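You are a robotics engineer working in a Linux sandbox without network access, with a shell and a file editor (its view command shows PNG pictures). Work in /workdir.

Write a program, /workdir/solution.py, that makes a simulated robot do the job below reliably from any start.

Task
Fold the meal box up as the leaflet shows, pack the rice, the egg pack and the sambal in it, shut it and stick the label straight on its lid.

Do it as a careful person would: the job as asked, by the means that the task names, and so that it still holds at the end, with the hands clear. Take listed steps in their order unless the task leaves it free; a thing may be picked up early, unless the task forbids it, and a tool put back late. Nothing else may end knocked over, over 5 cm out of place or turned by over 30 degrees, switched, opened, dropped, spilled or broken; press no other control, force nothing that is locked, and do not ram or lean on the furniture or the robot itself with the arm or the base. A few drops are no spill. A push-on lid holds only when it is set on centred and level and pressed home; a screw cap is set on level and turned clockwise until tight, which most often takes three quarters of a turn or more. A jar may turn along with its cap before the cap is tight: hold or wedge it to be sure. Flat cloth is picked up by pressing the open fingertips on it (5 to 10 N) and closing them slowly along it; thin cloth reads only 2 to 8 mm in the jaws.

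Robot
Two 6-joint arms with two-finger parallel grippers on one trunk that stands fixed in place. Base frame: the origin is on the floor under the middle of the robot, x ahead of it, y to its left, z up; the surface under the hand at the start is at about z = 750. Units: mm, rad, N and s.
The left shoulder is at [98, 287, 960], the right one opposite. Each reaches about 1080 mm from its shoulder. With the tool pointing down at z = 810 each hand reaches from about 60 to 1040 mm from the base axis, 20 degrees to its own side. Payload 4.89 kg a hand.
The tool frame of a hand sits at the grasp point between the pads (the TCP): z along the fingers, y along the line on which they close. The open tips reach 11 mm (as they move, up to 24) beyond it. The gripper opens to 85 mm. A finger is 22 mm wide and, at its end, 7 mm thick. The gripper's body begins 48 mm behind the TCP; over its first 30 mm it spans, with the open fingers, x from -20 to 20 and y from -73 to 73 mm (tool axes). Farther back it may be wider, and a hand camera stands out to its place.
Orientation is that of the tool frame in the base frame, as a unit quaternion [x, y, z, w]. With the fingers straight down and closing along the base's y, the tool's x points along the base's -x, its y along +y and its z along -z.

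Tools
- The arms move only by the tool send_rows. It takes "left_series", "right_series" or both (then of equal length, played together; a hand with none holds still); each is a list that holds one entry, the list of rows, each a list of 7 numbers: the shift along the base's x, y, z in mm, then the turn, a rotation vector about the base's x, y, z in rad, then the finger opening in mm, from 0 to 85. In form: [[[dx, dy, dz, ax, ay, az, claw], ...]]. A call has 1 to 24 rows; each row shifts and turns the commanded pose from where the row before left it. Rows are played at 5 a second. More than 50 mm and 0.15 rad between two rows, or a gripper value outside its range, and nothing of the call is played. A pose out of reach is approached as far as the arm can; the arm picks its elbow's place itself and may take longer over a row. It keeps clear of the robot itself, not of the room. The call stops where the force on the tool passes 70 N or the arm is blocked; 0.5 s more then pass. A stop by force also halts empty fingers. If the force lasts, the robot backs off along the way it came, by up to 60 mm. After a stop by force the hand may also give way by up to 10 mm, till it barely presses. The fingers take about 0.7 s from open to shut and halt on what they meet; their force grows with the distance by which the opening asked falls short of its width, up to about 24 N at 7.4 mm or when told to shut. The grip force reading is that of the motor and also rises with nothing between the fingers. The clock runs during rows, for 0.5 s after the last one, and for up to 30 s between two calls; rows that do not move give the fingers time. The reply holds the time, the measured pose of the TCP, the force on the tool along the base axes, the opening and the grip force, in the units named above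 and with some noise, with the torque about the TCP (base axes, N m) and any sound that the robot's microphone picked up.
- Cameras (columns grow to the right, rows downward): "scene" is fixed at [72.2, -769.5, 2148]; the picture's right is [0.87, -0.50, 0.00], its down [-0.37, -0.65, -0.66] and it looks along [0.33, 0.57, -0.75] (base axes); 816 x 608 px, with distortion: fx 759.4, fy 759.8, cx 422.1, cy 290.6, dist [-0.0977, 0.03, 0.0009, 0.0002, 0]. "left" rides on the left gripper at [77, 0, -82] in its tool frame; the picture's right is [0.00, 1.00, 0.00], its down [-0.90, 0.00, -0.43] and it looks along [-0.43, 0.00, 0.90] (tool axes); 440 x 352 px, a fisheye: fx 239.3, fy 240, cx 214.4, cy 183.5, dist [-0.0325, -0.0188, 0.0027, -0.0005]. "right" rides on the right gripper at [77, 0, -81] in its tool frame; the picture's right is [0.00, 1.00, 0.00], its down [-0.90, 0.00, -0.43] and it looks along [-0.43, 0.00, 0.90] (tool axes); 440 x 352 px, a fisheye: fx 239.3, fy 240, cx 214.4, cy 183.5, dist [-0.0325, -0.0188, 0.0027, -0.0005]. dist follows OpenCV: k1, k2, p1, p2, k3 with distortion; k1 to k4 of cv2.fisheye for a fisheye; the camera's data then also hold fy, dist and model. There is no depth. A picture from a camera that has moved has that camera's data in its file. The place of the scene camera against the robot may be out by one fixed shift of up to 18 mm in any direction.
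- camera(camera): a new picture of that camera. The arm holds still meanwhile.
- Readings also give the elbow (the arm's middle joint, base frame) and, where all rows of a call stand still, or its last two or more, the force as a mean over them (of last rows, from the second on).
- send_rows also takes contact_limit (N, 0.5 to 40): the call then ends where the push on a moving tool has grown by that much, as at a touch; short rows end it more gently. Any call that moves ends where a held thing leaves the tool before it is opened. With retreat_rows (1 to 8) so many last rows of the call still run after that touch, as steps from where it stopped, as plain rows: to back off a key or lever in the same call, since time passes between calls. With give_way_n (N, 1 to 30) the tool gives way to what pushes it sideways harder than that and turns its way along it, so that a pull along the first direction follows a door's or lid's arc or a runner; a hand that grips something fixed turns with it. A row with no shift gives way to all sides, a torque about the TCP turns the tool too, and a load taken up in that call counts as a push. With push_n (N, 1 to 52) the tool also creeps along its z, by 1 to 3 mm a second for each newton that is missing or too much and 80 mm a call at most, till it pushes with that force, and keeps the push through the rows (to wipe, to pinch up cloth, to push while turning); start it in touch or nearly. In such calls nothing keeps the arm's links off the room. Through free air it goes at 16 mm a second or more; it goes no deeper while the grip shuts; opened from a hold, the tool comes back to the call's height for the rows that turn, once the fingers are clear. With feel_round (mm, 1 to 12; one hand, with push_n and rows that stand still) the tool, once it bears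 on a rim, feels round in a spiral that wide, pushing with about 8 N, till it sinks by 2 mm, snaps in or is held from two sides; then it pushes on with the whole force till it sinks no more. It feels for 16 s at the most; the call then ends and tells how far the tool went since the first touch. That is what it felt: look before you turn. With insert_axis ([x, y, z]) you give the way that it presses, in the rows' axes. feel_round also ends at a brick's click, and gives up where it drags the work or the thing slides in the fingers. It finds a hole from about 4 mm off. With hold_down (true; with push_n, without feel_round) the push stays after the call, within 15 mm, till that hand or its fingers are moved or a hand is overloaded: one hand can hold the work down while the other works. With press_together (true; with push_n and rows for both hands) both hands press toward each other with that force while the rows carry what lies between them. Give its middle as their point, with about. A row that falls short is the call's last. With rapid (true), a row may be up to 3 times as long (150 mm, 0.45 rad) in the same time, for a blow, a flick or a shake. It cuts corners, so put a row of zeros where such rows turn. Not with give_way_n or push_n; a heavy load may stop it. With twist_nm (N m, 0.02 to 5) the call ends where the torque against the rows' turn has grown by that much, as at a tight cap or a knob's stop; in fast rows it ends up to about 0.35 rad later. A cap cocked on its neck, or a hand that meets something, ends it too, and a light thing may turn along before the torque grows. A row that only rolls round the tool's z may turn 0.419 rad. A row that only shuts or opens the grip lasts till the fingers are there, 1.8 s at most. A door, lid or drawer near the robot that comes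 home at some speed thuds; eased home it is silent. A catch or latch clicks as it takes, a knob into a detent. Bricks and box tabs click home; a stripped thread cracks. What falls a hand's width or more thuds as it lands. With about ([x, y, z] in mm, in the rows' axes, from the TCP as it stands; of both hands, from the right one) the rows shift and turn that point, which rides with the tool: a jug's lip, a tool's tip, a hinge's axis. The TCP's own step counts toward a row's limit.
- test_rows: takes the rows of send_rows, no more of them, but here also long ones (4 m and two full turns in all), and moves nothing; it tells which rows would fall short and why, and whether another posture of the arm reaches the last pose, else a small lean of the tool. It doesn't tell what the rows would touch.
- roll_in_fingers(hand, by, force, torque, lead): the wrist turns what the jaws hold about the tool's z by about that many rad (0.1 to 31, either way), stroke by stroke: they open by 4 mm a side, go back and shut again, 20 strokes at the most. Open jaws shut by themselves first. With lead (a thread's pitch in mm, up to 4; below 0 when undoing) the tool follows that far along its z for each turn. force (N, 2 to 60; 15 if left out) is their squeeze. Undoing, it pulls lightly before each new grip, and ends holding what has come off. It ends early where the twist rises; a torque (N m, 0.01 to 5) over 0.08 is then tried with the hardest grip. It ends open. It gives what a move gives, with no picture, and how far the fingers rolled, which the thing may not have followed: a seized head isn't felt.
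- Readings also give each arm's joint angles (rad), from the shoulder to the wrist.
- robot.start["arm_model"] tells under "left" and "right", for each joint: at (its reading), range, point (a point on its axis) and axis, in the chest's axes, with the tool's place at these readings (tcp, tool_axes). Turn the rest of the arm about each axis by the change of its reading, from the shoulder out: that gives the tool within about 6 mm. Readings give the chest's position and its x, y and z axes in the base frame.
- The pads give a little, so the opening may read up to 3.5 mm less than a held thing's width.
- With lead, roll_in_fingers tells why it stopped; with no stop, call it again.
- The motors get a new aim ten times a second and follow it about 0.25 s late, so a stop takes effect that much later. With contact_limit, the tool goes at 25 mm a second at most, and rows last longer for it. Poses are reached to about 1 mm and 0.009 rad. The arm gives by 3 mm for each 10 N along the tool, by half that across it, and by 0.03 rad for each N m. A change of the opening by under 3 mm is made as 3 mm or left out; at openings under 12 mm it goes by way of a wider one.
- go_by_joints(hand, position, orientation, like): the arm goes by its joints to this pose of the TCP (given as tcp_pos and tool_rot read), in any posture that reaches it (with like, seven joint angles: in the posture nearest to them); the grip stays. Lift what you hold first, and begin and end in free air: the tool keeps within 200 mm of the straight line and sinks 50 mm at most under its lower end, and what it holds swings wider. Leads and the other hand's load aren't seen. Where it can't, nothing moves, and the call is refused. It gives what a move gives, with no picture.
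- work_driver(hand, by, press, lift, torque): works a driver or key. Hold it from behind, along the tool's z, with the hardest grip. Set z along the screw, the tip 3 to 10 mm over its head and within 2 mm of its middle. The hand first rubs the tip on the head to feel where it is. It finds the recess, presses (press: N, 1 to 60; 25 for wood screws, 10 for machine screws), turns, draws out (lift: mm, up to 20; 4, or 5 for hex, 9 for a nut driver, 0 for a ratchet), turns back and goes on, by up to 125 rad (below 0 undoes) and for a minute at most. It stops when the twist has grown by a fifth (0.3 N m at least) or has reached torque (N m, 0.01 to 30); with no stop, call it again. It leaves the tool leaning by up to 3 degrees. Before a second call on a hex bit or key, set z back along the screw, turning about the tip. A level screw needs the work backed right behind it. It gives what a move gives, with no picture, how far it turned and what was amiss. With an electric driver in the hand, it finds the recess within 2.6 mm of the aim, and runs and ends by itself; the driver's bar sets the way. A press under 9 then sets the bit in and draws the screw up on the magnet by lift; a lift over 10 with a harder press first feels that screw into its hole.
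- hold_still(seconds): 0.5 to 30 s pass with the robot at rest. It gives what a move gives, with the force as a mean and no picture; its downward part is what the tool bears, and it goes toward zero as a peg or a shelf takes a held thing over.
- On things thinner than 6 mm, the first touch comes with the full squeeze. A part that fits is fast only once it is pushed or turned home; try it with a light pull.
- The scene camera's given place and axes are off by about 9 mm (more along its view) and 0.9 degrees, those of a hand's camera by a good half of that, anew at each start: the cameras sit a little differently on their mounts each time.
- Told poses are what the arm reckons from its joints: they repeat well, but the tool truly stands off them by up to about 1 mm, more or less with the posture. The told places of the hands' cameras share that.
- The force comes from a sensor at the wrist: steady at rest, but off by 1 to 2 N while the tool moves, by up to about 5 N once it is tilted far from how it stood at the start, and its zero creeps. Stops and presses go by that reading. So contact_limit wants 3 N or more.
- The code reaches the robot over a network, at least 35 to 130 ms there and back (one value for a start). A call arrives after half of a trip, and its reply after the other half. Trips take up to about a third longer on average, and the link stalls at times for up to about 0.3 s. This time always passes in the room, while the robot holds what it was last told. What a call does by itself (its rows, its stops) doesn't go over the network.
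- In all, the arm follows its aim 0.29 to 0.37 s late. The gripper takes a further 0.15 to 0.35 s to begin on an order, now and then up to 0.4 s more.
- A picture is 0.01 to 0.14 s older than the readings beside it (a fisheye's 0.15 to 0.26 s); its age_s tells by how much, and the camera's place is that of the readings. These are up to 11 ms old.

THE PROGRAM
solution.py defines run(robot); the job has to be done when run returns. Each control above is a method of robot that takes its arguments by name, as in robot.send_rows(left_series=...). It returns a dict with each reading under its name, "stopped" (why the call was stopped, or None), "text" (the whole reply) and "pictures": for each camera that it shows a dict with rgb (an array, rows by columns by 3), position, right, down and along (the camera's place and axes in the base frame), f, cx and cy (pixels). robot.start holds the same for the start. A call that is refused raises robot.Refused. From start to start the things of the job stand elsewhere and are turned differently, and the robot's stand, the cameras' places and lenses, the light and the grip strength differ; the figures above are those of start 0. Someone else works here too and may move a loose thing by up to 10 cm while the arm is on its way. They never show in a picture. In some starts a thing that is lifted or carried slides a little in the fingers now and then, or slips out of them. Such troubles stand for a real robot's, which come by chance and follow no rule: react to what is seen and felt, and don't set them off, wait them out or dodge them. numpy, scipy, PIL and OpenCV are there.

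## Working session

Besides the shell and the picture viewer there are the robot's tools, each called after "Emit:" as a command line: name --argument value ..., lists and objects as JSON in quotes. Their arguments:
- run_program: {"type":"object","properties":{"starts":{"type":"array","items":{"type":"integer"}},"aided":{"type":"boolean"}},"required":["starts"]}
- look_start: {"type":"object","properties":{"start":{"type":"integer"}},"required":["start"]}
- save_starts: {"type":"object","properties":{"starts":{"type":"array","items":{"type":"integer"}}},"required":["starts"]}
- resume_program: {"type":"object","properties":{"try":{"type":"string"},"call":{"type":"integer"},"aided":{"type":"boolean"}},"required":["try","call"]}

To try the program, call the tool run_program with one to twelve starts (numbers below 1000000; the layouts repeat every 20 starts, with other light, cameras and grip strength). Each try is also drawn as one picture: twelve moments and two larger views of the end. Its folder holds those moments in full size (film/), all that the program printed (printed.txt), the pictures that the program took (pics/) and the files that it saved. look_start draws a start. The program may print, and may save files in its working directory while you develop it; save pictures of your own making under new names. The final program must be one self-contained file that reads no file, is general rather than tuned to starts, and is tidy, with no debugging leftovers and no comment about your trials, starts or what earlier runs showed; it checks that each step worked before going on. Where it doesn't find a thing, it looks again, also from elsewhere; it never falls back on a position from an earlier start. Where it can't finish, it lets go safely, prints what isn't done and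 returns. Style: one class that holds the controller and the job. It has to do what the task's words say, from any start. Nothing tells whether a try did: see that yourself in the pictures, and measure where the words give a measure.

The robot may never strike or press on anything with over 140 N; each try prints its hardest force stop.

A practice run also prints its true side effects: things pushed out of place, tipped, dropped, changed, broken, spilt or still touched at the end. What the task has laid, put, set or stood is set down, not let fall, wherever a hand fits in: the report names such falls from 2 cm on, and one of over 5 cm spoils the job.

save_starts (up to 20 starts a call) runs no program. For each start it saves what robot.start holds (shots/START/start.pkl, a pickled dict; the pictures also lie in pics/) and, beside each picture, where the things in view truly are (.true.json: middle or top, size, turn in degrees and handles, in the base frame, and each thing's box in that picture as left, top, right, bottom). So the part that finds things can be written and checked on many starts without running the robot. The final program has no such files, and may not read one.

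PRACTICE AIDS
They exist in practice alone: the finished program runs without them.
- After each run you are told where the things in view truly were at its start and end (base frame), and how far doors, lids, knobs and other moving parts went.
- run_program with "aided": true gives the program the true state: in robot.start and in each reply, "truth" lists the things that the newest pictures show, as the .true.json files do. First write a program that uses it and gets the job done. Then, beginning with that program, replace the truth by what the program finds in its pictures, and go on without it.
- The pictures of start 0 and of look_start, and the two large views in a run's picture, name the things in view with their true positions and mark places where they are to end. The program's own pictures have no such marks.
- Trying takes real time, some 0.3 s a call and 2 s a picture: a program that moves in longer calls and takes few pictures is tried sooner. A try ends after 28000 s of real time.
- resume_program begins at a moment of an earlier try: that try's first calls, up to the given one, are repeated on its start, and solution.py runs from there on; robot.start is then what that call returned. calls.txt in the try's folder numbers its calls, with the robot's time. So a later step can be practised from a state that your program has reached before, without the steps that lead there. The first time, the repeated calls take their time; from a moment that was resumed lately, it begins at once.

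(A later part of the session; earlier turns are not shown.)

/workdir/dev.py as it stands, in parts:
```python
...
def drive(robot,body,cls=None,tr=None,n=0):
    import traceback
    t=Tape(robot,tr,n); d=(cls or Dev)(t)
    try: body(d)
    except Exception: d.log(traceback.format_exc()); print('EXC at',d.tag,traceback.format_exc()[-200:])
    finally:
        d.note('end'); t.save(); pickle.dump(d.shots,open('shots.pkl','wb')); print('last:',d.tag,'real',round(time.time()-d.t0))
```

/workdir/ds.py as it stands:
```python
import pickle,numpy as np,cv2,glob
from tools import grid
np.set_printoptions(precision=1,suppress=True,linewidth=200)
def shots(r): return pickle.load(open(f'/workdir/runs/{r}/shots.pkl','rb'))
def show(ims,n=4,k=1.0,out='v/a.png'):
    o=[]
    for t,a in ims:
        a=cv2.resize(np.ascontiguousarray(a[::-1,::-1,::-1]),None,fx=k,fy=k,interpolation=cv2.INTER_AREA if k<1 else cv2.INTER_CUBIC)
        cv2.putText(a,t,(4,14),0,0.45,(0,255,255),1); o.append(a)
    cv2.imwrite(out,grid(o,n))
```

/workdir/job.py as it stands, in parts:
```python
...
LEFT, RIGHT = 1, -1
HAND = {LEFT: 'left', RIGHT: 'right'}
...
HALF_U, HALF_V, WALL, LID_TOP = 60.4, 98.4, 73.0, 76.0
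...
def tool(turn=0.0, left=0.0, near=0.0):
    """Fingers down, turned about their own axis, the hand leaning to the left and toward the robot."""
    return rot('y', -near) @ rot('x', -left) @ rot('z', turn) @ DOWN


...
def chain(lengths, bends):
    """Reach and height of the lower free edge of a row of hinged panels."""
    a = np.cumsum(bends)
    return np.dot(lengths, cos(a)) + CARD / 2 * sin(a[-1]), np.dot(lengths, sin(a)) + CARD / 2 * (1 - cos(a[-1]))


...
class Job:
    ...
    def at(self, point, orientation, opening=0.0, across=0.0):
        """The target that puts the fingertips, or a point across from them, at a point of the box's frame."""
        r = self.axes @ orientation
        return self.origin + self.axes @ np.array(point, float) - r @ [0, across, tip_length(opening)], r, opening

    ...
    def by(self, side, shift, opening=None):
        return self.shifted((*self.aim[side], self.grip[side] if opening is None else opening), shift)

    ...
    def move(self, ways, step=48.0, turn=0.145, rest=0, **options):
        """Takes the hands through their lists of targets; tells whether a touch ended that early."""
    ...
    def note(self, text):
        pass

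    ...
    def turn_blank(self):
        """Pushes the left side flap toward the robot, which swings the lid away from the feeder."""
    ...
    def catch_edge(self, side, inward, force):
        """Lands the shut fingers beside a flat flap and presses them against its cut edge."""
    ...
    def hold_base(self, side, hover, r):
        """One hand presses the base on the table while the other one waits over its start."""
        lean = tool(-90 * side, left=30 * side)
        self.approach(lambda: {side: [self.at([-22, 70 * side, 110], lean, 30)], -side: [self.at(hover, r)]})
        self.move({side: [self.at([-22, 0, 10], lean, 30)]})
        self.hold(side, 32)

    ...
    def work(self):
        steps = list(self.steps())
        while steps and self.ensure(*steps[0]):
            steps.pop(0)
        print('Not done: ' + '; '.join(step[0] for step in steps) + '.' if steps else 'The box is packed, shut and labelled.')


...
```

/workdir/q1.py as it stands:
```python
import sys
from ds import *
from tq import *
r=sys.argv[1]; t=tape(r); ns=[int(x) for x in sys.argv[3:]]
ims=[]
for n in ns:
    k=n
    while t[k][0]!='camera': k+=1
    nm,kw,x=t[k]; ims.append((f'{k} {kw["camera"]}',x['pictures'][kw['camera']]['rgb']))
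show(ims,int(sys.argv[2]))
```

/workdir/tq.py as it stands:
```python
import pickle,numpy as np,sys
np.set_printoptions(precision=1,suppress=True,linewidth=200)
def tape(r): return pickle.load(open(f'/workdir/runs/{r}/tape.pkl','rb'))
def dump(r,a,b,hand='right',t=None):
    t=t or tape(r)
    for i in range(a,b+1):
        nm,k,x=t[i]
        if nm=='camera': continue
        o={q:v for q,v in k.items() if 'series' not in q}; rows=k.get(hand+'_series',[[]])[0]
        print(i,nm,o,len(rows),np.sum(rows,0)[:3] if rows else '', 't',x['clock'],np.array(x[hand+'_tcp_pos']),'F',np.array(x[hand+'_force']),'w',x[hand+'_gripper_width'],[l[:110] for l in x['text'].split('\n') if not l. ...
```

Emit:
resume_program --try "063_start43" --call 85 --aided true

```text
start 43: the program ran to its end; ended at 127 s after 12 calls; force stops 0; side effects: meal is still touched; picture: runs/065_start43/film.png
truly, at the start (base frame, mm): meal box middle [642.0, 77.0, 751.0], turned -119.0 degrees; rice middle [561.0, 445.0, 768.0], turned -101.0 degrees; meal box inside top [646.0, 75.0, 753.0], turned -119.0 degrees; egg pack middle [645.0, 429.0, 768.0], turned -101.0 degrees; sambal middle [723.0, 414.0, 767.0], turned -101.0 degrees; label middle [739.0, -235.0, 825.0], turned -75.0 degrees; meal box right wall top middle [558.0, -76.0, 751.0], turned to 0.0 degrees (shut 90.0, open 0.0); meal box right outer wall middle [577.0, -41.0, 751.0], turned to -0.0 degrees (shut 90.0, open 0.0); meal box right inner wall middle [539.0, -111.0, 751.0], turned to 0.0 degrees (shut 90.0, open 0.0); meal board middle [650.0, 428.0, 765.0], turned -101.0 degrees; meal box right front ear middle [500.0, 16.0, 751.0], turned to -0.0 degrees (shut 90.0, open 0.0); meal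 box right back ear middle [667.0, -76.0, 751.0], turned to 0.0 degrees (shut 90.0, open 0.0); meal box left front ear middle [618.0, 230.0, 751.0], turned to -0.0 degrees (shut 90.0, open 0.0); meal box front wall middle [558.0, 124.0, 751.0], turned to 0.0 degrees (shut 90.0, open 0.0); meal box back wall middle [727.0, 30.0, 751.0], turned to -0.0 degrees (shut 90.0, open 0.0); meal box right lid wing middle [756.0, -116.0, 751.0], turned to 0.0 degrees (shut 90.0, open 0.0)
truly, at the end (base frame, mm): meal box middle [590.0, 67.0, 751.0], turned -98.0 degrees; rice middle [561.0, 445.0, 768.0], turned -101.0 degrees; meal box inside top [594.0, 67.0, 753.0], turned -98.0 degrees; egg pack middle [645.0, 429.0, 768.0], turned -101.0 degrees; sambal middle [723.0, 414.0, 767.0], turned -101.0 degrees; label middle [739.0, -235.0, 825.0], turned -75.0 degrees; meal box front wall middle [494.0, 80.0, 752.0], turned to 0.1 degrees (shut 90.0, open 0.0); meal box back wall middle [686.0, 54.0, 755.0], turned to 4.8 degrees (shut 90.0, open 0.0); meal box left outer wall middle [608.0, 201.0, 752.0], turned to 0.0 degrees (shut 90.0, open 0.0); meal box left front ear middle [511.0, 201.0, 752.0], turned to 0.0 degrees (shut 90.0, open 0.0); meal box right lid wing middle [765.0, -72.0, 765.0], turned to 1.4 degrees (shut 90.0, open 0.0); meal box right outer wall middle [572.0, -67.0, 751.0], turned to 0.0 degrees (shut 90.0, open 0.0); meal box right front ear middle [479.0, -41.0, 752.0], turned to 0.0 degrees (shut 90.0, open 0.0); meal box left back ear middle [701.0, 176.0, 754.0], turned to 0.0 degrees (shut 90.0, open 0.0); meal box left wall top middle [613.0, 241.0, 752.0], turned to -0.0 degrees (shut 90.0, open 0.0); meal box right back ear middle [668.0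, -67.0, 754.0], turned to 0.0 degrees (shut 90.0, open 0.0)
truly, parts that move: meal box right wall top turns from 90 (shut) to 0 (open) degrees: 0 at the start, 0 to 0 on the way, 0 at the end; meal box right outer wall turns from 90 (shut) to 0 (open) degrees: -0 at the start, -0 to -0 on the way, 0 at the end; meal box right inner wall turns from 90 (shut) to 0 (open) degrees: 0 at the start, 0 to 0 on the way, 0 at the end; meal box right front ear turns from 90 (shut) to 0 (open) degrees: -0 at the start, -0 to -0 on the way, 0 at the end; meal box right back ear turns from 90 (shut) to 0 (open) degrees: 0 at the start, 0 to 0 on the way, 0 at the end; meal box left front ear turns from 90 (shut) to 0 (open) degrees: -0 at the start, -0 to -0 on the way, 0 at the end; meal box front wall turns from 90 (shut) to 0 (open) degrees: 0 at the start, 0 to 0.1 on the way, 0.1 at the end; meal box back wall turns from 90 (shut) to 0 (open) degrees: -0 at the start, -0 to 24.1 on the way, 4.8 at the end
last: end real 48
```

```bash
cd /workdir && cat runs/065_start43/log.txt
```

```text
edge #85 t=106 |r [236.1 -122.6 -0.6] F[10 -2 3] w0 | 
a #86 t=114 |r [235.4 -122.9 2.7] F[11 -2 0] w0 | box[0.4 3.5 -1. 0.]
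a #87 t=115 |r [234.9 -123.1 8.8] F[9 -3 0] w0 | Rwing=2 B=2 lid=2
a #88 t=116 |r [234. -123.1 19.4] F[7 -2 0] w0 | Rwing=5 B=4 lid=4
a #89 t=117 |r [231.3 -123.1 31.5] F[7 -3 0] w0 | Rwing=8 B=6 lid=7
a #90 t=118 |r [226.4 -122.6 47.4] F[6 -2 1] w0 | Rwing=11 B=9 lid=10
a #91 t=120 |r [219.8 -122.6 63.5] F[7 -2 1] w0 | B=13 lid=13
a #92 t=121 |r [213.6 -122.5 76.8] F[7 -2 2] w0 | B=16 lid=15
a #93 t=122 |r [206.5 -122.5 89.4] F[5 -2 0] w0 | B=20 lid=17
a #94 t=123 |r [197.6 -122.5 102.3] F[5 -2 2] w0 | B=24
a #95 t=124 |r [186.5 -121.6 112.] F[0 0 0] w0 | Rwing=1 B=5
a #96 t=125 |r [176. -119.9 125.2] F[0 0 0] w0 | 
a #97 t=126 |r [167.2 -120.7 133.1] F[0 0 0] w0 | 
end #97 t=126 | 
```

```bash
cd /workdir && cat > solution.py <<'E'
import sys; sys.path.insert(0,'/workdir')
from dev import *
class X(Dev):
    def lift_back(s):
        for _ in range(3):
            if min(map(s.wing_trouble, HAND)) > 16: s.turn_blank()
        side = min((RIGHT, LEFT), key=s.wing_trouble)
        edge, normal = np.array([231.5, 120 * side, 0]), np.array([0.944, 0.33 * side, 0])
        s.hold_base(-side, edge + 13 * normal + [0, 0, 110], tool(-70.7 * side))
        r=tool(-70.7*side,near=-12); W=44
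        def pad(pt): return s.at(np.array(pt)+[0,0,3.3]+3.3*r[:,2],r,W,across=side*(W/2+3.4))
        print(r, (pad(edge)[0]-s.origin)@s.axes)
        s.move({side:[pad(edge+9*normal+[0,0,60]),pad(edge+9*normal+[0,0,3])]},rest=1)
        s.catch_edge(side,-normal,11)
        x0,z0=chain([WALL,98],[0,0])
        way=[s.by(side,[x-x0,0,z-z0]) for x,z in [chain([WALL,98],[a,min(0.7*a,13)]) for a in (1,2.5,5,8,12,16,20,25,30,35,40,45,52,60,68,76)]]
        for w in way:
            s.last={k:v for k,v in s.last.items() if k not in (1,-1) or k==-side}
            s.move({side:[w]},step=15,rest=1); s.note('a')
        raise SystemExit
def run(robot):
    def body(d):
        try: d.work()
        except SystemExit: pass
    drive(robot,body,X,tr='063_start43',n=70)
E
python -c "
from job import *
for side in (1,-1): print(side, tool(-70.7*side,near=-12)[:,1]*side)"
```

```text
1 [ 0.92317664  0.33051439 -0.19622725]
-1 [ 0.92317664 -0.33051439 -0.19622725]
```

Emit:
resume_program --try "063_start43" --call 70 --aided true

```text
start 43: the program ran to its end; ended at 126 s after 26 calls; force stops 0; side effects: meal is still touched; picture: runs/066_start43/film.png
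truly, at the start (base frame, mm): meal box middle [642.0, 77.0, 751.0], turned -119.0 degrees; rice middle [561.0, 445.0, 768.0], turned -101.0 degrees; meal box inside top [646.0, 75.0, 753.0], turned -119.0 degrees; egg pack middle [645.0, 429.0, 768.0], turned -101.0 degrees; sambal middle [723.0, 414.0, 767.0], turned -101.0 degrees; label middle [739.0, -235.0, 825.0], turned -75.0 degrees; meal box right wall top middle [558.0, -76.0, 751.0], turned to 0.0 degrees (shut 90.0, open 0.0); meal box right outer wall middle [577.0, -41.0, 751.0], turned to -0.0 degrees (shut 90.0, open 0.0); meal box right inner wall middle [539.0, -111.0, 751.0], turned to 0.0 degrees (shut 90.0, open 0.0); meal board middle [650.0, 428.0, 765.0], turned -101.0 degrees; meal box right front ear middle [500.0, 16.0, 751.0], turned to -0.0 degrees (shut 90.0, open 0.0); meal box right back ear middle [667.0, -76.0, 751.0], turned to 0.0 degrees (shut 90.0, open 0.0); meal box left front ear middle [618.0, 230.0, 751.0], turned to -0.0 degrees (shut 90.0, open 0.0); meal box front wall middle [558.0, 124.0, 751.0], turned to 0.0 degrees (shut 90.0, open 0.0); meal box back wall middle [727.0, 30.0, 751.0], turned to -0.0 degrees (shut 90.0, open 0.0); meal box right lid wing middle [756.0, -116.0, 751.0], turned to 0.0 degrees (shut 90.0, open 0.0)
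truly, at the end (base frame, mm): meal box middle [590.0, 67.0, 751.0], turned -98.0 degrees; rice middle [561.0, 445.0, 768.0], turned -101.0 degrees; meal box inside top [594.0, 67.0, 753.0], turned -98.0 degrees; egg pack middle [645.0, 429.0, 768.0], turned -101.0 degrees; sambal middle [723.0, 414.0, 767.0], turned -101.0 degrees; label middle [739.0, -235.0, 825.0], turned -75.0 degrees; meal box front wall middle [494.0, 80.0, 751.0], turned to 0.0 degrees (shut 90.0, open 0.0); meal box back wall middle [685.0, 54.0, 760.0], turned to 13.7 degrees (shut 90.0, open 0.0); meal box left outer wall middle [608.0, 201.0, 751.0], turned to 0.0 degrees (shut 90.0, open 0.0); meal box left front ear middle [511.0, 201.0, 752.0], turned to 0.0 degrees (shut 90.0, open 0.0); meal box right outer wall middle [572.0, -67.0, 751.0], turned to 0.0 degrees (shut 90.0, open 0.0); meal box right front ear middle [479.0, -42.0, 752.0], turned to 0.0 degrees (shut 90.0, open 0.0); meal box left back ear middle [700.0, 176.0, 760.0], turned to 0.0 degrees (shut 90.0, open 0.0); meal box left wall top middle [613.0, 240.0, 752.0], turned to -0.0 degrees (shut 90.0, open 0.0); meal box right back ear middle [668.0, -66.0, 760.0], turned to 0.0 degrees (shut 90.0, open 0.0); meal box right wall top middle [567.0, -106.0, 752.0], turned to -0.0 degrees (shut 90.0, open 0.0)
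truly, parts that move: meal box right wall top turns from 90 (shut) to 0 (open) degrees: 0 at the start, 0 to 0 on the way, -0 at the end; meal box right outer wall turns from 90 (shut) to 0 (open) degrees: -0 at the start, -0 to -0 on the way, 0 at the end; meal box right inner wall turns from 90 (shut) to 0 (open) degrees: 0 at the start, 0 to 0 on the way, -0 at the end; meal box right front ear turns from 90 (shut) to 0 (open) degrees: -0 at the start, -0 to -0 on the way, 0 at the end; meal box right back ear turns from 90 (shut) to 0 (open) degrees: 0 at the start, 0 to 0 on the way, 0 at the end; meal box left front ear turns from 90 (shut) to 0 (open) degrees: -0 at the start, -0 to -0 on the way, 0 at the end; meal box front wall turns from 90 (shut) to 0 (open) degrees: 0 at the start, 0 to 0 on the way, 0 at the end; meal box back wall turns from 90 (shut) to 0 (open) degrees: -0 at the start, -0 to 53.1 on the way, 13.7 at the end
[[-0.3 -0.9 -0.2]
 [-0.9  0.3  0. ]
 [ 0.1  0.2 -1. ]] [ 211.9 -111.6   26.6]
last: end real 85
```

```bash
cd /workdir && cat runs/066_start43/log.txt
```

```text
landed #73 t=98 L0.86/1e[0.4 3.5 -0.] |r [215. -115.3 5.1] F[0 0 4] w44 | 
edge #80 t=108 |r [209.4 -113. 4.8] F[10 -2 1] w46 | 
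a #81 t=109 |r [209.3 -113. 8.1] F[8 -2 0] w46 | 
a #82 t=110 |r [209. -113.3 14.8] F[6 -2 0] w46 | lid=2 B=2
a #83 t=111 |r [208.1 -113.2 24.4] F[8 -2 0] w46 | Rwing=3 B=4 lid=4
a #84 t=112 |r [205.6 -113.1 37.6] F[7 -3 1] w46 | Rwing=5 B=6 lid=6
a #85 t=113 |r [201.4 -112.8 53.6] F[7 0 1] w46 | Rwing=6 B=10 lid=10
a #86 t=114 |r [195.7 -112.9 69.3] F[6 -2 1] w46 | Rwing=8 B=13 lid=12
a #87 t=116 |r [189.1 -112.9 82.3] F[6 -1 1] w46 | B=17 lid=14
a #88 t=117 |r [181.7 -113. 95.7] F[6 -1 1] w45 | B=22
a #89 t=118 |r [173. -113. 108.1] F[6 -1 2] w45 | B=26
a #90 t=119 |r [163.3 -113. 119.8] F[5 -1 2] w45 | B=31 box[0.4 3.5 -1. 0.]
a #91 t=120 |r [153.2 -113.1 130.2] F[5 -1 2] w45 | B=35 lid=16
a #92 t=121 |r [141.7 -112.6 139.8] F[5 -2 3] w45 | Rwing=9 B=40
a #93 t=122 |r [124.2 -112.8 151.7] F[3 -1 3] w45 | B=46 lid=19
a #94 t=124 |r [102.9 -113. 162.8] F[3 -1 3] w45 | B=53
a #95 t=125 |r [79.2 -111.8 169.2] F[0 0 0] w44 | B=14
a #96 t=126 |r [56. -112.1 173.9] F[0 0 0] w44 | 
end #96 t=126 | 
```

```bash
cd /workdir && grep -h "^side lift" runs/06[0-3]_start*/log.txt runs/05[5-9]_start*/log.txt | sed 's/|l \[[-0-9. ]*\] F\[[-0-9 ]* [23][0-9]\] w[0-9]*//; s/|r \[[-0-9. ]*\] F\[[-0-9 ]* [23][0-9]\] w[0-9]*//; s/box.*//' | cut -c1-120 | awk '{$2="";$3="";print}' | head -50; grep -h "^rolled over" runs/063_start*/log.txt | sed 's/|.*|//' | cut -c1-100
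```

```text
side   t=366 |l [-1.6 216.2 63.5] F[-1 6 7] w0 | Lin=52 Ltop=10
side   t=431 |r [0.6 -215.1 63.4] F[-1 -6 6] w0 | Rin=51 Rtop=10
side   t=355 |l [0.4 214.7 63.7] F[1 5 7] w0 | Lin=52 Ltop=11
side   t=449 |r [0.5 -216.2 63.5] F[-1 -6 7] w0 | Rin=53 Rtop=10
side   t=358 |l [1. 214.9 63.6] F[0 6 6] w0 | Lin=52 Ltop=11
side   t=423 |r [0.9 -215.4 62.5] F[2 -3 2] w0 | Rin=52 Rtop=13
side   t=357 |l [-0. 213.6 63.9] F[-1 5 6] w0 | Lin=54 Ltop=9
side   t=419 |r [-0.7 -217.3 63.8] F[-1 -5 7] w0 | Rin=52 Rtop=10
side   t=362 |l [-0.3 215.2 63.7] F[-1 7 7] w0 | Lin=52 Ltop=10
side   t=428 |r [0.4 -216. 63.2] F[0 -5 6] w0 | Rin=52 Rtop=10
side   t=370 |l [0.7 215.8 63.6] F[-1 6 7] w0 | Lin=52 Ltop=10
side   t=435 |r [-0.7 -215.3 64.] F[-1 -5 7] w0 | Rin=53 Rtop=10
side   t=374 |l [-0.6 213.6 64.2] F[-2 6 7] w0 | Lin=53 Ltop=10
side   t=435 |r [0. -216.4 64.] F[0 -6 8] w0 | Rin=54 Rtop=9
side   t=358 |l [0.9 216.3 63.9] F[1 5 6] w0 | Lin=51 Ltop=11
side   t=420 |r [-0.4 -214. 63.8] F[2 -5 8] w0 | Rin=52 Rtop=10
side   t=360 |l [-0.1 217.4 63.3] F[-1 5 6] w0 | Lin=50 Ltop=11
side   t=442 |r [-0.7 -215.5 63.9] F[-1 -6 7] w0 | Rin=53 Rtop=10
side   t=415 |l [-1.7 215.5 64.1] F[0 5 6] w0 | Lin=52 Ltop=10
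side   t=480 |r [-0.3 -215.1 63.6] F[-2 -6 7] w0 | Rin=52 Rtop=10
side   t=335 |l [1.2 216.5 63.3] F[1 5 6] w0 | Lin=50 Ltop=11
side   t=380 |r [-0.8 -216.6 62.9] F[1 -6 6] w0 | Rin=50 Rtop=11
side   t=330 |l [-0.2 216.3 63.1] F[-2 5 6] w0 | Lin=50 Ltop=11
side   t=374 |r [-0.3 -214.8 63.1] F[3 -2 1] w0 | Rin=48 Rtop=15
side   t=344 |l [-0.4 216. 63.7] F[0 4 4] w0 | Lin=50 Ltop=12
side   t=388 |r [0.3 -217.4 63.8] F[0 -5 5] w0 | Rin=49 Rtop=12
side   t=335 |l [0. 215.3 62.9] F[-2 6 6] w0 | Lin=50 Ltop=11
side   t=402 |r [0.5 -218.8 62.8] F[0 -6 5] w0 | Rin=49 Rtop=12
side   t=369 |l [-1.3 217. 62.5] F[-2 5 6] w0 | Lin=50 Ltop=11
side   t=430 |r [-0.3 -215.9 62.] F[2 -2 1] w0 | Rin=48 Rtop=14
side   t=316 |l [-0.1 217.6 62.8] F[1 5 5] w0 | Lin=49 Ltop=12
side   t=376 |r [0.5 -216.9 61.1] F[1 -3 2] w0 | Rin=48 Rtop=15
side   t=329 |l [-0.9 216.8 63.2] F[1 5 5] w0 | Lin=50 Ltop=12
side   t=375 |r [-0.1 -216.5 63.8] F[0 -4 5] w0 | Rin=49 Rtop=12
side   t=370 |l [0.6 217.1 63.] F[-1 6 5] w0 | Lin=49 Ltop=12
side   t=414 |r [0.2 -217. 62.] F[1 -3 2] w0 | Rin=48 Rtop=15
side   t=335 |l [-1.4 217.7 64.2] F[0 5 5] w0 | Lin=50 Ltop=12
side   t=390 |r [-0.6 -215.1 62.6] F[2 -2 1] w0 | Rin=49 Rtop=15
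side   t=309 |l [0.3 216.8 63.2] F[0 5 6] w0 | Lin=50 Ltop=11
side   t=372 |r [-1.6 -217.4 63.4] F[0 -6 6] w0 | Rin=50 Rtop=12
side   t=437 |l [-1.2 216.6 62.7] F[-1 5 5] w0 | Lin=50 Ltop=12
side   t=501 |r [0.6 -215.8 62.1] F[1 -2 1] w0 | Rin=49 Rtop=15
side   t=327 |l [-0. 217. 63.3] F[-2 4 4] w0 | Lin=48 Ltop=13
side   t=389 |r [-0.4 -217.9 63.6] F[-2 -5 4] w0 | Rin=50 Rtop=11
rolled over #250 t=372 GLin=20/22  Lin=136 Lout=7
rolled over #290 t=438 GRin=20/21  Rin=135 Rout=5
rolled over #241 t=362 GLin=18/22  Lin=137 Ltop=9 Lout=6
rolled over #303 t=456 GRin=20/22  Rin=137 Rout=7 box[2.6 -0.5 -0.2 0.]
rolled over #234 t=364 GLin=20/21  Lin=136 Ltop=9 Lout=7
rolled over #273 t=431 GRin=22/22  Rin=138 Rtop=8 Rout=8
rolled over #248 t=363 GLin=22/23  Lin=134 Lout=5
rolled over #286 t=425 GRin=18/21  Rin=137 Rtop=9 Rout=7
rolled over #246 t=368 GLin=20/21  Lin=136 Lout=7
rolled over #286 t=434 GRin=20/22  Rin=136 Rtop=8 Rout=8
rolled over #248 t=376 GLin=20/22  Lin=137 Ltop=8 Lout=7
rolled over #288 t=442 GRin=20/22  Rin=137 Rtop=8 Rout=7
rolled over #246 t=380 GLin=20/22  Lin=135 Lout=6
rolled over #284 t=441 GRin=20/22  Rin=137 Rout=6
rolled over #242 t=365 GLin=20/21  Lin=137 Ltop=8 Lout=7
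rolled over #279 t=426 GRin=22/22  Rin=136 Rout=6
rolled over #248 t=366 GLin=20/20  Lin=136 Ltop=9 Lout=6
rolled over #301 t=449 GRin=18/22  Rin=137 Rtop=8 Rout=6
rolled over #285 t=421 GLin=20/22  Lin=136 Ltop=9 Lout=6
rolled over #325 t=487 GRin=20/22  Rin=136 Rout=5
```

```bash
cd /workdir && grep -c "" runs/063_start*/log.txt; grep -H "aborted\|>>" runs/063_start*/log.txt | grep -v "start43\|start35\|click" | cut -c1-230; echo; grep -H "^over lid\|^corrected\|^labelled" runs/063_start*/log.txt | sed 's/runs.063_start//; s/.log.txt//; s/|.*|//' | cut -c1-200
```

```text
runs/063_start21/log.txt:113
runs/063_start24/log.txt:115
runs/063_start25/log.txt:83
runs/063_start28/log.txt:111
runs/063_start32/log.txt:111
runs/063_start34/log.txt:111
runs/063_start35/log.txt:33
runs/063_start37/log.txt:111
runs/063_start42/log.txt:111
runs/063_start43/log.txt:67
runs/063_start47/log.txt:115
runs/063_start58/log.txt:117
runs/063_start25/log.txt: >> #342 ['heard: thud']
runs/063_start25/log.txt:aborted the sambal is not held well #346 t=546 L0.39/1 |l [-39.5 -6.2 108.3] F[0 1 0] w0 | samb[529. 172. 759. -129. 180.]
runs/063_start25/log.txt:aborted the sambal is not to be seen #362 t=568 L0.88/0 L0.57/1 <samb None> <samb None> <samb None> <samb None> |l [54.6 377. 288.6] F[0 0 -1] w85 | 
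runs/063_start25/log.txt:aborted the sambal is not to be seen #378 t=589 L0.89/1 L0.56/1 <samb None> <samb None> <samb None> <samb None> |l [52. 376.7 288.9] F[0 0 0] w85 | 
runs/063_start25/log.txt:aborted the sambal is not to be seen #394 t=610 L0.90/1 L0.56/1 <samb None> <samb None> <samb None> <samb err[77.9 -162.9] 0.0> | 

21:over lid [-9.6 2.4 5.4] #467 t=708 L0.85/1 <hang err[-8.6 0.4] -3.7>  labe[-0.9 -20.7 122. -81. 48.]
21:corrected [-0.6 -0.3 1.4] [-8.6 3.8 5.] #469 t=709 <hang err[-8.4 0.8] -3.1> | labe[-0.1 -19.5 122. -82. 48.]
21:labelled [0.2 0.9 1.] #491 t=752 L0.70/1 <labe err[-0.9 -1.8] -0.3>  labe[0.8 -18.7 74. -88.7 2.]
24:over lid [-8.5 1.3 5.9] #482 t=728 L0.86/1 <hang err[-10.8 -1.6] -2.8>  labe[2.5 -21.8 122. -81.3 48.]
24:corrected [0.5 -0.9 1.9] [-8.7 2.4 4.8] #484 t=729 <hang err[-11. -0.8] -2.9>  labe[2.5 -20.8 122. -82.3 49.]
24:labelled [-0.9 0.5 1.3] #506 t=771 L0.81/2 <labe err[-1.9 -0.5] 0.1>  Rtop=93 box[-0.1 -0.7 0.2 0.] egg [23.1 -53.6 13. -179.8 0.] labe[1. -20.7 74. -88.8 2.]
28:over lid [-11.2 8.7 6.1] #474 t=711 L0.78/3 <hang err[-11.1 1.5] -3.2>  box[-0. 0.4 0.3 0.] labe[0.2 -16.6 121. -80.7 48.]
28:corrected [-2.2 2.8 2.1] [-8.5 3.5 4.8] #476 t=713 <hang err[-11.9 1.9] -2.5>  labe[3.6 -21.4 121. -82.7 48.]
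28:labelled [1.7 -0. 0.6] #498 t=756 L0.79/1 <labe err[-1.1 0.3] -0.6>  Rtop=93 labe[2.8 -21.4 74. -88.9 2.]
32:over lid [-10.9 1.6 5.7] #463 t=703 L0.76/0 <hang err[-10.6 -2.9] -3.9>  labe[-0.1 -20. 122. -80.5 48.]
32:corrected [-1.9 -0.7 1.7] [-9.2 2.3 4.9] #465 t=704 <hang err[-10.9 -2.7] -2.6> | labe[1.9 -19. 122. -82.5 49.]
32:labelled [-0.8 3.6 1.1] #488 t=750 L0.70/1 <labe err[-1.4 -1.2] -0.2>  labe[0.7 -16.7 74. -88.7 2.]
34:over lid [-8.4 0.6 3.8] #487 t=747 L0.88/2 <hang err[-10.7 -2.8] -2.6>  box[0.5 0.8 -0.6 0.] labe[2.6 -20.3 120. -83.6 49.]
34:corrected [0.6 -1.2 -0.2] [-10.1 2.1 4.4] #489 t=749 <hang err[-10.5 -2.8] -2.9> | labe[0.6 -19.2 120. -82.6 49.]
34:labelled [-0.7 1. 0.5] #511 t=792 L0.94/1 <labe err[-1.8 -1.] 0.2>  labe[1.2 -19.2 74. -89.7 2.]
37:over lid [-12.1 4.6 5.3] #466 t=711 L0.69/2 <hang err[-13. -1.4] -3.4>  box[0.4 1. 0.7 0.] labe[0.9 -17. 122. -81.3 48.]
37:corrected [-3.1 0.8 1.3] [-7.5 3. 4.4] #468 t=712 <hang err[-12.6 -0.9] -2.3>  labe[5. -18.7 122. -83.3 48.]
37:labelled [1.7 0.6 0.1] #490 t=757 L0.84/1 <labe err[-1.8 -0.5] -0.2>  box[1. -0.8 -0.7 0.] labe[3.4 -19.6 74. -89.7 2.]
42:over lid [-10.9 3. 4.4] #456 t=698 L0.82/1 <hang err[-11.1 -1.9] -3.6>  box[0.4 1.3 -0. 0.] labe[0.4 -18.7 123. -82. 48.]
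42:corrected [-1.9 -0. 0.4] [-9. 2.8 5.] #458 t=700 <hang err[-11.3 -2.5] -3.0> | labe[2.4 -18.7 123. -82. 49.]
42:labelled [0.5 2.7 1.9] #480 t=744 L0.69/1 <labe err[0. -0.5] -0.6>  Ltop=92 labe[0.5 -18.8 74. -87.5 2.]
47:over lid [-10. 2.3 5.7] #478 t=715 L0.89/1 <hang err[-8.6 0.9] -4.0>  labe[-1.2 -21.5 122. -80.3 48.]
47:corrected [-1. -0.3 1.7] [-9.2 3.6 4.6] #480 t=716 <hang err[-8.6 0.7] -3.0>  labe[-0.6 -19.3 123. -82.3 49.]
47:labelled [-0.2 2.6 0.9] #502 t=758 L0.79/1 <labe err[-0.2 -1.4] 0.1>  Rtop=93 labe[-0.3 -17.4 74. -89.3 2.]
58:over lid [-9.5 3.5 6.5] #503 t=754 L0.85/0 <hang err[-10. -1.6] -3.3>  labe[0.3 -18.1 123. -80.2 48.]
58:corrected [-0.5 0.3 2.5] [-8.7 4.3 4.7] #505 t=756 <hang err[-9.1 0.1] -2.1> | labe[0.3 -18.1 121. -83.2 48.]
58:labelled [-0.8 3.5 0.6] #527 t=799 L0.98/1 <labe err[-0.6 -1.4] -0.1>  labe[-0.5 -16.2 74. -89.3 2.]
```

```bash
cd /workdir && grep -H "thud\|not held well\|has been moved" runs/*/log.txt | cut -c1-220; echo; sed -n '/^done lock the right/,$p' runs/063_start25/log.txt | cut -c1-220; python -c "
from tq import *
t=tape('063_start25')
dump('063_start25',336,352,'left',t=t)
"; python q1.py 063_start25 4 343 344 350 351 353 354 356 358 360 362 333 335
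```

```text
runs/054_start13/log.txt:     >> ['heard: thud', 'stopped in row 3 (left hand): the force on the tool passed its limit at 72 N (the readings are from after the stop); the commanded pose is now the measured one']
runs/056_start23/log.txt:aborted the sambal has been moved #362 t=533 | 
runs/056_start36/log.txt:aborted the egg pack is not held well #292 t=453 L0.76/2e[-2.5 0.1 0.3] |l [9. -39.5 117.] F[0 1 1] w0 |r [-12.4 -240.7 230.6] F[0 0 0] w85 | box[-2.5 0.1 0.3 0.] egg [604. 276. 768. 122. 0.]
runs/056_start38/log.txt:aborted the egg pack has been moved #352 t=571 | 
runs/063_start25/log.txt: >> #342 ['heard: thud']
runs/063_start25/log.txt:aborted the sambal is not held well #346 t=546 L0.39/1 |l [-39.5 -6.2 108.3] F[0 1 0] w0 | samb[529. 172. 759. -129. 180.]

done lock the right wall #288 t=460 L0.98/2 GRout=92/90 | box[0.8 1.3 0.1 0.]
Frice #293 t=468 <rice err[-0.2 0.6] -4.7> <rice err[-2.4 0.4] -1.1> |l [217.6 302.9 88.2] F[1 0 1] w68 |r [-13. -239.1 230.8] F[0 -1 1] w85 | 
Frice #295 t=470 <rice err[-2.9 -0.6] -1.4> |l [216.4 302.1 49.] F[1 0 1] w68 | 
at rice #296 t=472 |l [215.5 301.7 18.5] F[0 1 0] w68 | 
gripped #297 t=475 |l [216.2 303.5 12.4] F[1 0 3] w48 | rice[789. 366. 768. 68. 0.]
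placed #302 t=485 L0.66/1 |l [19.4 52.3 16.2] F[1 1 1] w48 | rice[20.4 50.8 22. 0.7 22.]
packed #304 t=490 |l [-40.8 0.6 190.7] F[-1 0 -1] w85 | rice[20.5 51.8 13. -0.3 0.]
done pack the rice #310 t=494 L0.91/1 <rice err[-2.2 0.2] -0.4> L0.98/2 | 
Fegg pack #315 t=502 <egg err[-2.5 1.1] 1.0> <egg err[-2.4 0.8] -0.4> |l [136.2 338.8 88.9] F[0 0 1] w66 |r [-9.7 -239.3 231.] F[0 -1 0] w85 | 
Fegg pack #317 t=504 <egg err[-1.9 0.5] -0.8> |l [135.6 338.2 49.] F[0 0 0] w66 | 
at egg pack #318 t=506 |l [136.6 337.6 19.2] F[0 0 1] w66 | 
gripped #319 t=508 |l [137.5 339.4 13.2] F[1 0 1] w48 | egg [710. 397. 768. 68. 0.]
placed #324 t=519 L0.67/1 |l [22.7 -52.1 17.5] F[0 1 -2] w48 | egg [23. -50.6 22. -0.1 22.]
packed #326 t=523 |l [-40.2 -0.5 190.] F[0 0 0] w85 | egg [22.9 -52.6 13. -0.1 0.]
done pack the egg pack #332 t=528 L0.96/2 <egg err[-0.3 0.7] -0.4> L0.98/2 | 
Fsambal #337 t=534 <samb err[-2.8 0.8] 0.0> <samb err[-1.7 1.2] 0.0> |l [65.6 371.5 89.1] F[0 0 0] w65 | 
Fsambal #339 t=536 <samb err[-2. 1.] 0.0> |l [66. 371.4 49.] F[-1 0 0] w65 | 
at sambal #340 t=538 |l [65.9 371.5 19.1] F[0 0 0] w65 | 
gripped #341 t=540 |l [66.1 371.5 13.1] F[0 0 2] w47 | 
 >> #342 ['heard: thud']
aborted the sambal is not held well #346 t=546 L0.39/1 |l [-39.5 -6.2 108.3] F[0 1 0] w0 | samb[529. 172. 759. -129. 180.]
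aborted the sambal is not to be seen #362 t=568 L0.88/0 L0.57/1 <samb None> <samb None> <samb None> <samb None> |l [54.6 377. 288.6] F[0 0 -1] w85 | 
aborted the sambal is not to be seen #378 t=589 L0.89/1 L0.56/1 <samb None> <samb None> <samb None> <samb None> |l [52. 376.7 288.9] F[0 0 0] w85 | 
aborted the sambal is not to be seen #394 t=610 L0.90/1 L0.56/1 <samb None> <samb None> <samb None> <samb err[77.9 -162.9] 0.0> | 
end #401 t=620 L0.88/1 |l [-12.3 240.3 230.2] F[-1 0 -1] w85 | 
336 send_rows {} 4 [   0.    0. -120.] t 534.4 [634.9 425.1 856.9] F [ 0.4 -0.2  0.1] w 64.8 []
338 send_rows {} 2 [  1.1   0.4 -40. ] t 535.6 [635.3 425.1 816.8] F [-1.  -0.4 -0.1] w 64.8 []
340 send_rows {'contact_limit': 4} 3 [ -0.2  -0.2 -30. ] t 537.9 [635.2 425.2 786.9] F [-0.5  0.  -0.4] w 64.8 []
341 send_rows {} 2 [0. 0. 0.] t 540.1 [635.3 425.1 787.1] F [-0.5  0.1  2. ] w 46.8 []
342 send_rows {} 7 [ -83.4 -146.8  105.6] t 542.2 [552.1 278.2 892.7] F [ 0.5  0.7 -0.8] w 30.8 ['heard: thud', 'stopped in row 7 (left hand): the held thing left the tool; the commanded pose is now the measured one']
343 send_rows {} 1 [-0.4  1.  -0.6] t 543.1 [551.3 279.5 892.7] F [0.6 0.9 0.2] w 0.0 []
346 send_rows {} 6 [  -1.7 -237.   -10. ] t 546.2 [549.4  41.9 882.3] F [ 0.   0.6 -0.3] w 0.0 []
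347 send_rows {} 0  t 548.7 [549.6  42.4 882.5] F [ 0.3  0.6 -0.9] w 0.0 []
348 send_rows {} 0  t 550.0 [549.6  42.4 882.5] F [ 0.1  0.6 -0.8] w 0.0 []
349 send_rows {} 6 [-0.1  0.1 70. ] t 552.0 [550.   42.3 952.6] F [-0.2 -0.4 -0.9] w 0.0 []
350 send_rows {} 14 [-11.5 220.5   0. ] t 555.5 [537.6 263.3 952.3] F [ 0.  -0.5 -0.2] w 0.0 []
351 send_rows {} 11 [28.  29.2 38.2] t 558.5 [564.9 292.7 990.3] F [-0.5 -0.2 -1.6] w 85.2 []
```

View /workdir/v/a.png

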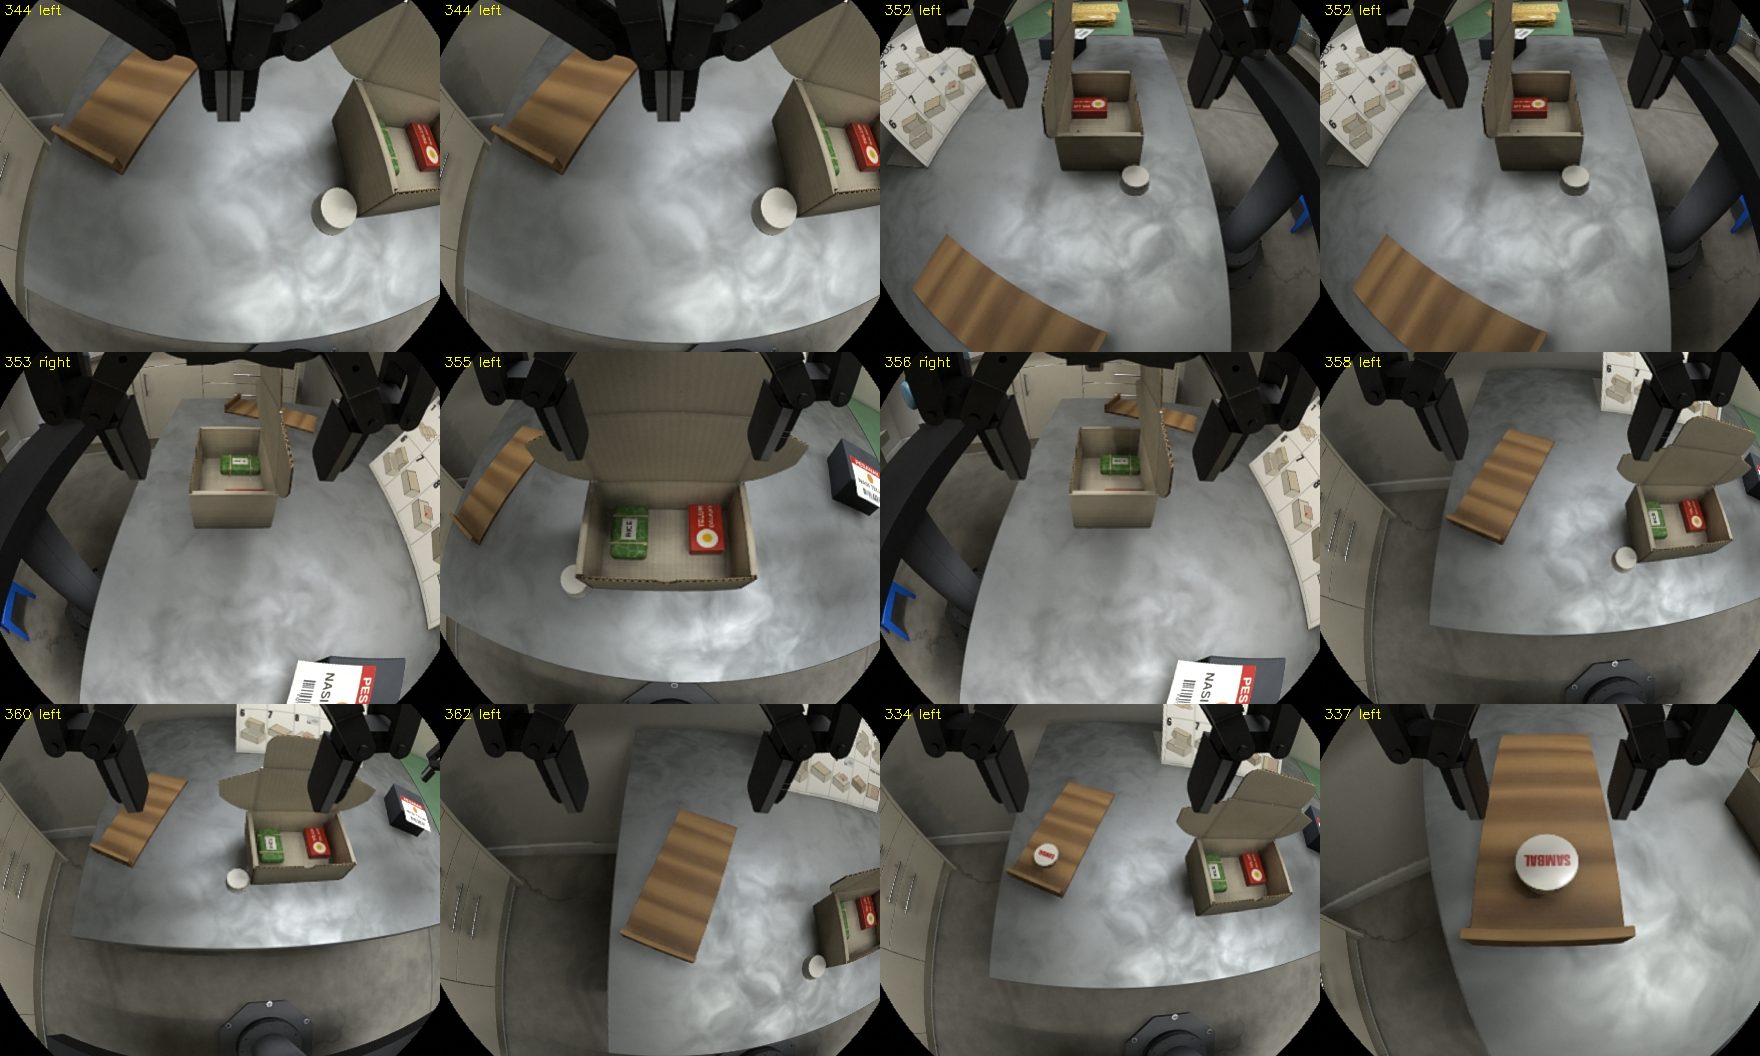

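```bash
cd /workdir && python - <<'E'
import re,glob,collections
for f in sorted(glob.glob('runs/063_start*/log.txt')):
    out=[]
    for l in open(f):
        m=re.findall(r'L(\d\.\d\d)/(\d+)e(\[[^\]]*\])',l)
        if m: out.append(l.split(' #')[0][:14]+':'+' '.join(f'{a}/{b}{c}' for a,b,c in m))
    if '43' not in f: print(f[14:16],'; '.join(out))
E
grep -A3 -B3 "has been moved" runs/056_start23/log.txt runs/056_start38/log.txt | cut -c1-200; sed -n '/^done lock the right/,/^done pack the egg/p' runs/056_start36/log.txt | cut -c1-200;  grep "lid=" runs/063_start58/log.txt | sed 's/|.*|//' | cut -c1-130
```

```text
21 held:0.71/2[-1.1 -0.2 1.]; lid:0.76/3[-1.3 0.5 1.5]
24 
25 at ear:0.79/3[2.4 -0.6 -0.6]; landed:0.77/0[2. -0.4 -0.4]
28 held:0.65/2[0.1 -2.4 0.4]; landed:0.94/0[0.3 -2.4 0.5]; held:0.97/2[-0.4 -2.2 0.2]; landed:1.00/1[-0.8 -2.4 0.1]; done pack the :0.62/1[1.4 -2.2 -0.4]; placed:0.37/3[0.5 2.7 -0.2]; held:0.71/2[-0.4 0.2 -1.3]; done shut the :0.65/3[1. -2.6 0.1]
32 held:0.88/1[-2.1 1.4 -0.6]; held:0.85/1[-1.9 0.4 -1.]; wing:0.98/1[-2.8 -0.3 -0.1]; held:0.91/1[-2.4 0.6 0.4]; lid:0.70/3[-2.1 2.2 0.8]
34 wing:0.99/2[-2.2 0.4 -0.9]; held:0.93/1[-1.1 2.1 -0.2]
35 
37 landed:0.97/2[3. -0.6 -1.1]; done lift the :0.54/4[1.5 -3.8 0.3]; done fold the :1.00/3[2.7 -0.1 -0.5]; done pack the :0.95/1[2.2 -1.2 -0.6]; placed:0.82/2[2.5 0.5 -1.]; done pack the :0.89/1[2.1 -2.3 -0.5]; held:0.82/3[0.5 -0.4 -1.1]; done stick the:0.90/2[1.2 -2.4 -0.5]
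42 done lock the :0.94/3[0.1 2.1 0.2]; held:0.92/1[-1.4 0.8 1.1]; lid:0.73/1[-1.1 0.5 1.1]
47 tuck held:1.00/1[-2.2 0. 0.9]
58 held:0.96/1[-1.1 2.1 -0.4]; placed:0.79/1[-0.9 2.1 0.5]; wing:0.73/4[-2.8 0.2 0.4]; wing:0.55/5[-4. -0.5 -0.3]
runs/056_start23/log.txt-packed #340 t=506 |l [-39.8 0.5 189.8] F[0 0 0] w85 | samb[-30. -11.6 22. -96.6 36.]
runs/056_start23/log.txt-aborted the sambal does not show in the box #343 t=506 L0.95/2 <samb None> |l [-24.8 -1.2 229.4] F[0 0 -1] w85 | box[-0.2 -1. 0.1 0.]
runs/056_start23/log.txt-Fsambal #362 t=533 L0.93/1 L0.99/2 <samb None> <samb None> <samb None> <samb err[49.4 -35.2] 0.0> <samb None> |l [30.4 -37.2 100.] F[1 0 39] w66 | F=87 Rtop=87 Rin=92 lid=70 t
runs/056_start23/log.txt:aborted the sambal has been moved #362 t=533 | 
runs/056_start23/log.txt-aborted the sambal is not to be seen #378 t=557 L0.90/10 L0.97/7 <samb None> <samb None> <samb None> <samb None> |l [-78. 370.5 287.8] F[0 0 -1] w85 |r [0.8 -240.9 229.1] F[0 
runs/056_start23/log.txt-aborted the sambal is not to be seen #394 t=577 L0.90/1 L0.98/1 <samb None> <samb None> <samb None> <samb None> |r [-9.1 -239.4 230.6] F[-1 1 0] w85 | 
runs/056_start23/log.txt-end #401 t=588 L0.89/1 |l [-10.9 238.4 230.7] F[0 -1 0] w85 | Ltop=86 Lin=94
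--
runs/056_start38/log.txt-done pack the rice #345 t=561 L0.95/1 <rice err[0.2 -0.7] 0.2> L0.68/2 | 
runs/056_start38/log.txt-Fegg pack #350 t=570 <egg err[-0.9 -0.9] -0.8> <egg err[-0.2 -1.1] -0.5> |l [69. 308.4 89.7] F[-1 0 1] w66 |r [-8.2 -239.5 230.3] F[-1 1 -1] w85 | 
runs/056_start38/log.txt-Fegg pack #352 t=571 <egg err[1.4 -0.3] 0.2> |l [69.3 308.5 49.1] F[0 0 1] w66 | egg [696. 339. 768. 109. 0.]
runs/056_start38/log.txt:aborted the egg pack has been moved #352 t=571 | 
runs/056_start38/log.txt-Fegg pack #364 t=589 L0.79/1 <egg err[0.3 -0.3] 0.3> <egg err[0.3 -1.4] 0.8> |l [99.3 321.2 89.] F[0 0 1] w66 |r [-11.7 -240. 230.2] F[-1 0 -1] w85 | 
runs/056_start38/log.txt-Fegg pack #366 t=591 <egg err[1.2 -0.6] 0.4> |l [98.5 320.4 49.3] F[-1 0 1] w66 | 
runs/056_start38/log.txt-at egg pack #367 t=593 |l [100. 320.8 19.1] F[-1 0 1] w66 | 
done lock the right wall #256 t=397 L0.90/3 GRout=95/90 | 
Frice #261 t=406 <rice err[-0.2 -1.8] 2.0> <rice err[0.7 0.5] 0.3> |l [49.2 316.4 88.4] F[0 1 1] w68 |r [-12.9 -238.5 230.1] F[0 0 2] w85 | 
Frice #263 t=407 <rice err[0.9 1.8] 0.6> |l [49.7 319.4 48.7] F[0 0 0] w68 | 
at rice #264 t=409 |l [50.1 320.4 18.4] F[0 1 1] w68 | 
gripped #265 t=412 |l [50.5 318.3 12.] F[0 1 1] w48 | 
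placed #270 t=422 L0.83/1 |l [14.8 50.5 20.7] F[1 0 0] w48 | rice[15. 49.9 22. -179.5 22.]
packed #272 t=427 |l [-39.9 -0.7 190.5] F[-1 0 0] w85 | rice[15. 51.9 13. 178.5 0.]
done pack the rice #278 t=432 L0.92/0 <rice err[1.9 -0.6] 0.3> L0.89/1 | 
Fegg pack #283 t=440 <egg err[0.3 -0.8] 0.5> <egg err[1.1 0.4] 0.1> |l [-31.5 295.5 89.1] F[0 1 1] w66 |r [-9.6 -239.3 230.7] F[1 0 1] w85 | 
Fegg pack #285 t=442 <egg err[0.6 0.7] 1.2> |l [-30.8 297. 48.8] F[0 0 1] w66 | 
at egg pack #286 t=444 |l [-30.8 297. 19.] F[0 0 1] w66 | 
gripped #287 t=446 |l [-30.2 295.1 12.9] F[1 0 1] w48 | egg [605. 274. 769. 106. 0.]
aborted the egg pack is not held well #292 t=453 L0.76/2e[-2.5 0.1 0.3] |l [9. -39.5 117.] F[0 1 1] w0 |r [-12.4 -240.7 230.6] F[0 0 0] w85 | box[-2.5 0.1 0.3 0.] egg [604. 276. 768. 122. 0.]
Fegg pack #307 t=476 L0.89/3 L0.92/1 <egg None> <egg err[0.5 -0.9] -0.3> <egg err[0.9 -0.2] -0.5> |l [-28.4 299. 87.8] F[0 1 1] w66 |r [-9.7 -238.2 230.1] F[1 0 1] w85 | box[-0. 1.3 -0.1 0.]
Fegg pack #309 t=477 <egg err[0.1 0.4] -1.7> |l [-28. 300.3 48.2] F[0 0 1] w66 | 
at egg pack #310 t=480 |l [-28.4 301. 18.2] F[0 0 0] w66 | 
gripped #311 t=482 |l [-27.6 299.2 12.2] F[0 0 1] w48 | egg [605. 276. 768. 121. 0.]
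placed #316 t=493 L0.70/3e[-2.6 -0.9 0.2] |l [19.9 -51.4 15.8] F[0 0 1] w48 | box[-2.6 -0.9 0.2 0.] egg [19.7 -49.3 22. -178.8 22.]
packed #318 t=497 |l [-40.5 0.1 190.3] F[0 0 0] w85 | egg [19.7 -51.3 13. -180.8 0.]
done pack the egg pack #324 t=502 L0.92/2 <egg err[1.1 -0.8] 0.3> L0.89/1 | box[-0.2 0.6 0.4 0.]
edge again #58 t=85  lid=2
back lift 2 #59 t=90  Rwing=11 B=68 lid=30
back held #76 t=118 L0.87/0  B=152 lid=19 Lbe=-40 Rbe=-40 Rwing=1
tuck held #88 t=137 GB=95/152 L0.83/1  lid=14 B=88
tuck held #163 t=240 GB=92/85 L0.78/1  tuck=-3 lid=12 B=77 box[-4.6 -0.5 0.2 0.]
tuck held #254 t=377 GB=90/84 L0.90/1  lid=10 box[-3.1 0.1 -0.2 0.]
Frice #345 t=524 <rice err[-1.1 -4.1] -2.4> <rice err[0.9 -0.1] 0.1>  lid=11
held #412 t=621 L0.68/2  lid=6 box[0.7 -0.5 0.4 4.] samb[-26.6 -7. 19. 80.4 4.]
wing #416 t=628 L0.73/4e[-2.8 0.2 0.4]  tuck=-5 Lwing=152 lid=9 box[-2.8 0.2 0.4 5.] rice[16.3 56.1 17. 176.4 5.] egg [21. -51.6 1
held #453 t=686 L0.84/1 L0.81/1  tuck=-1 lid=1
held #469 t=706 L0.84/0  lid=7 B=89
lid #475 t=712 L0.89/1 L0.85/0  tuck=61 lid=17
lid #477 t=716  Rwing=89 lid=62 Lwing=89
lid #479 t=720  tuck=90 lid=89
lid pressed #480 t=722  tuck=88 lid=91
done shut the lid #485 t=727 L0.88/1 Glid=90/91 | Lin=91
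```

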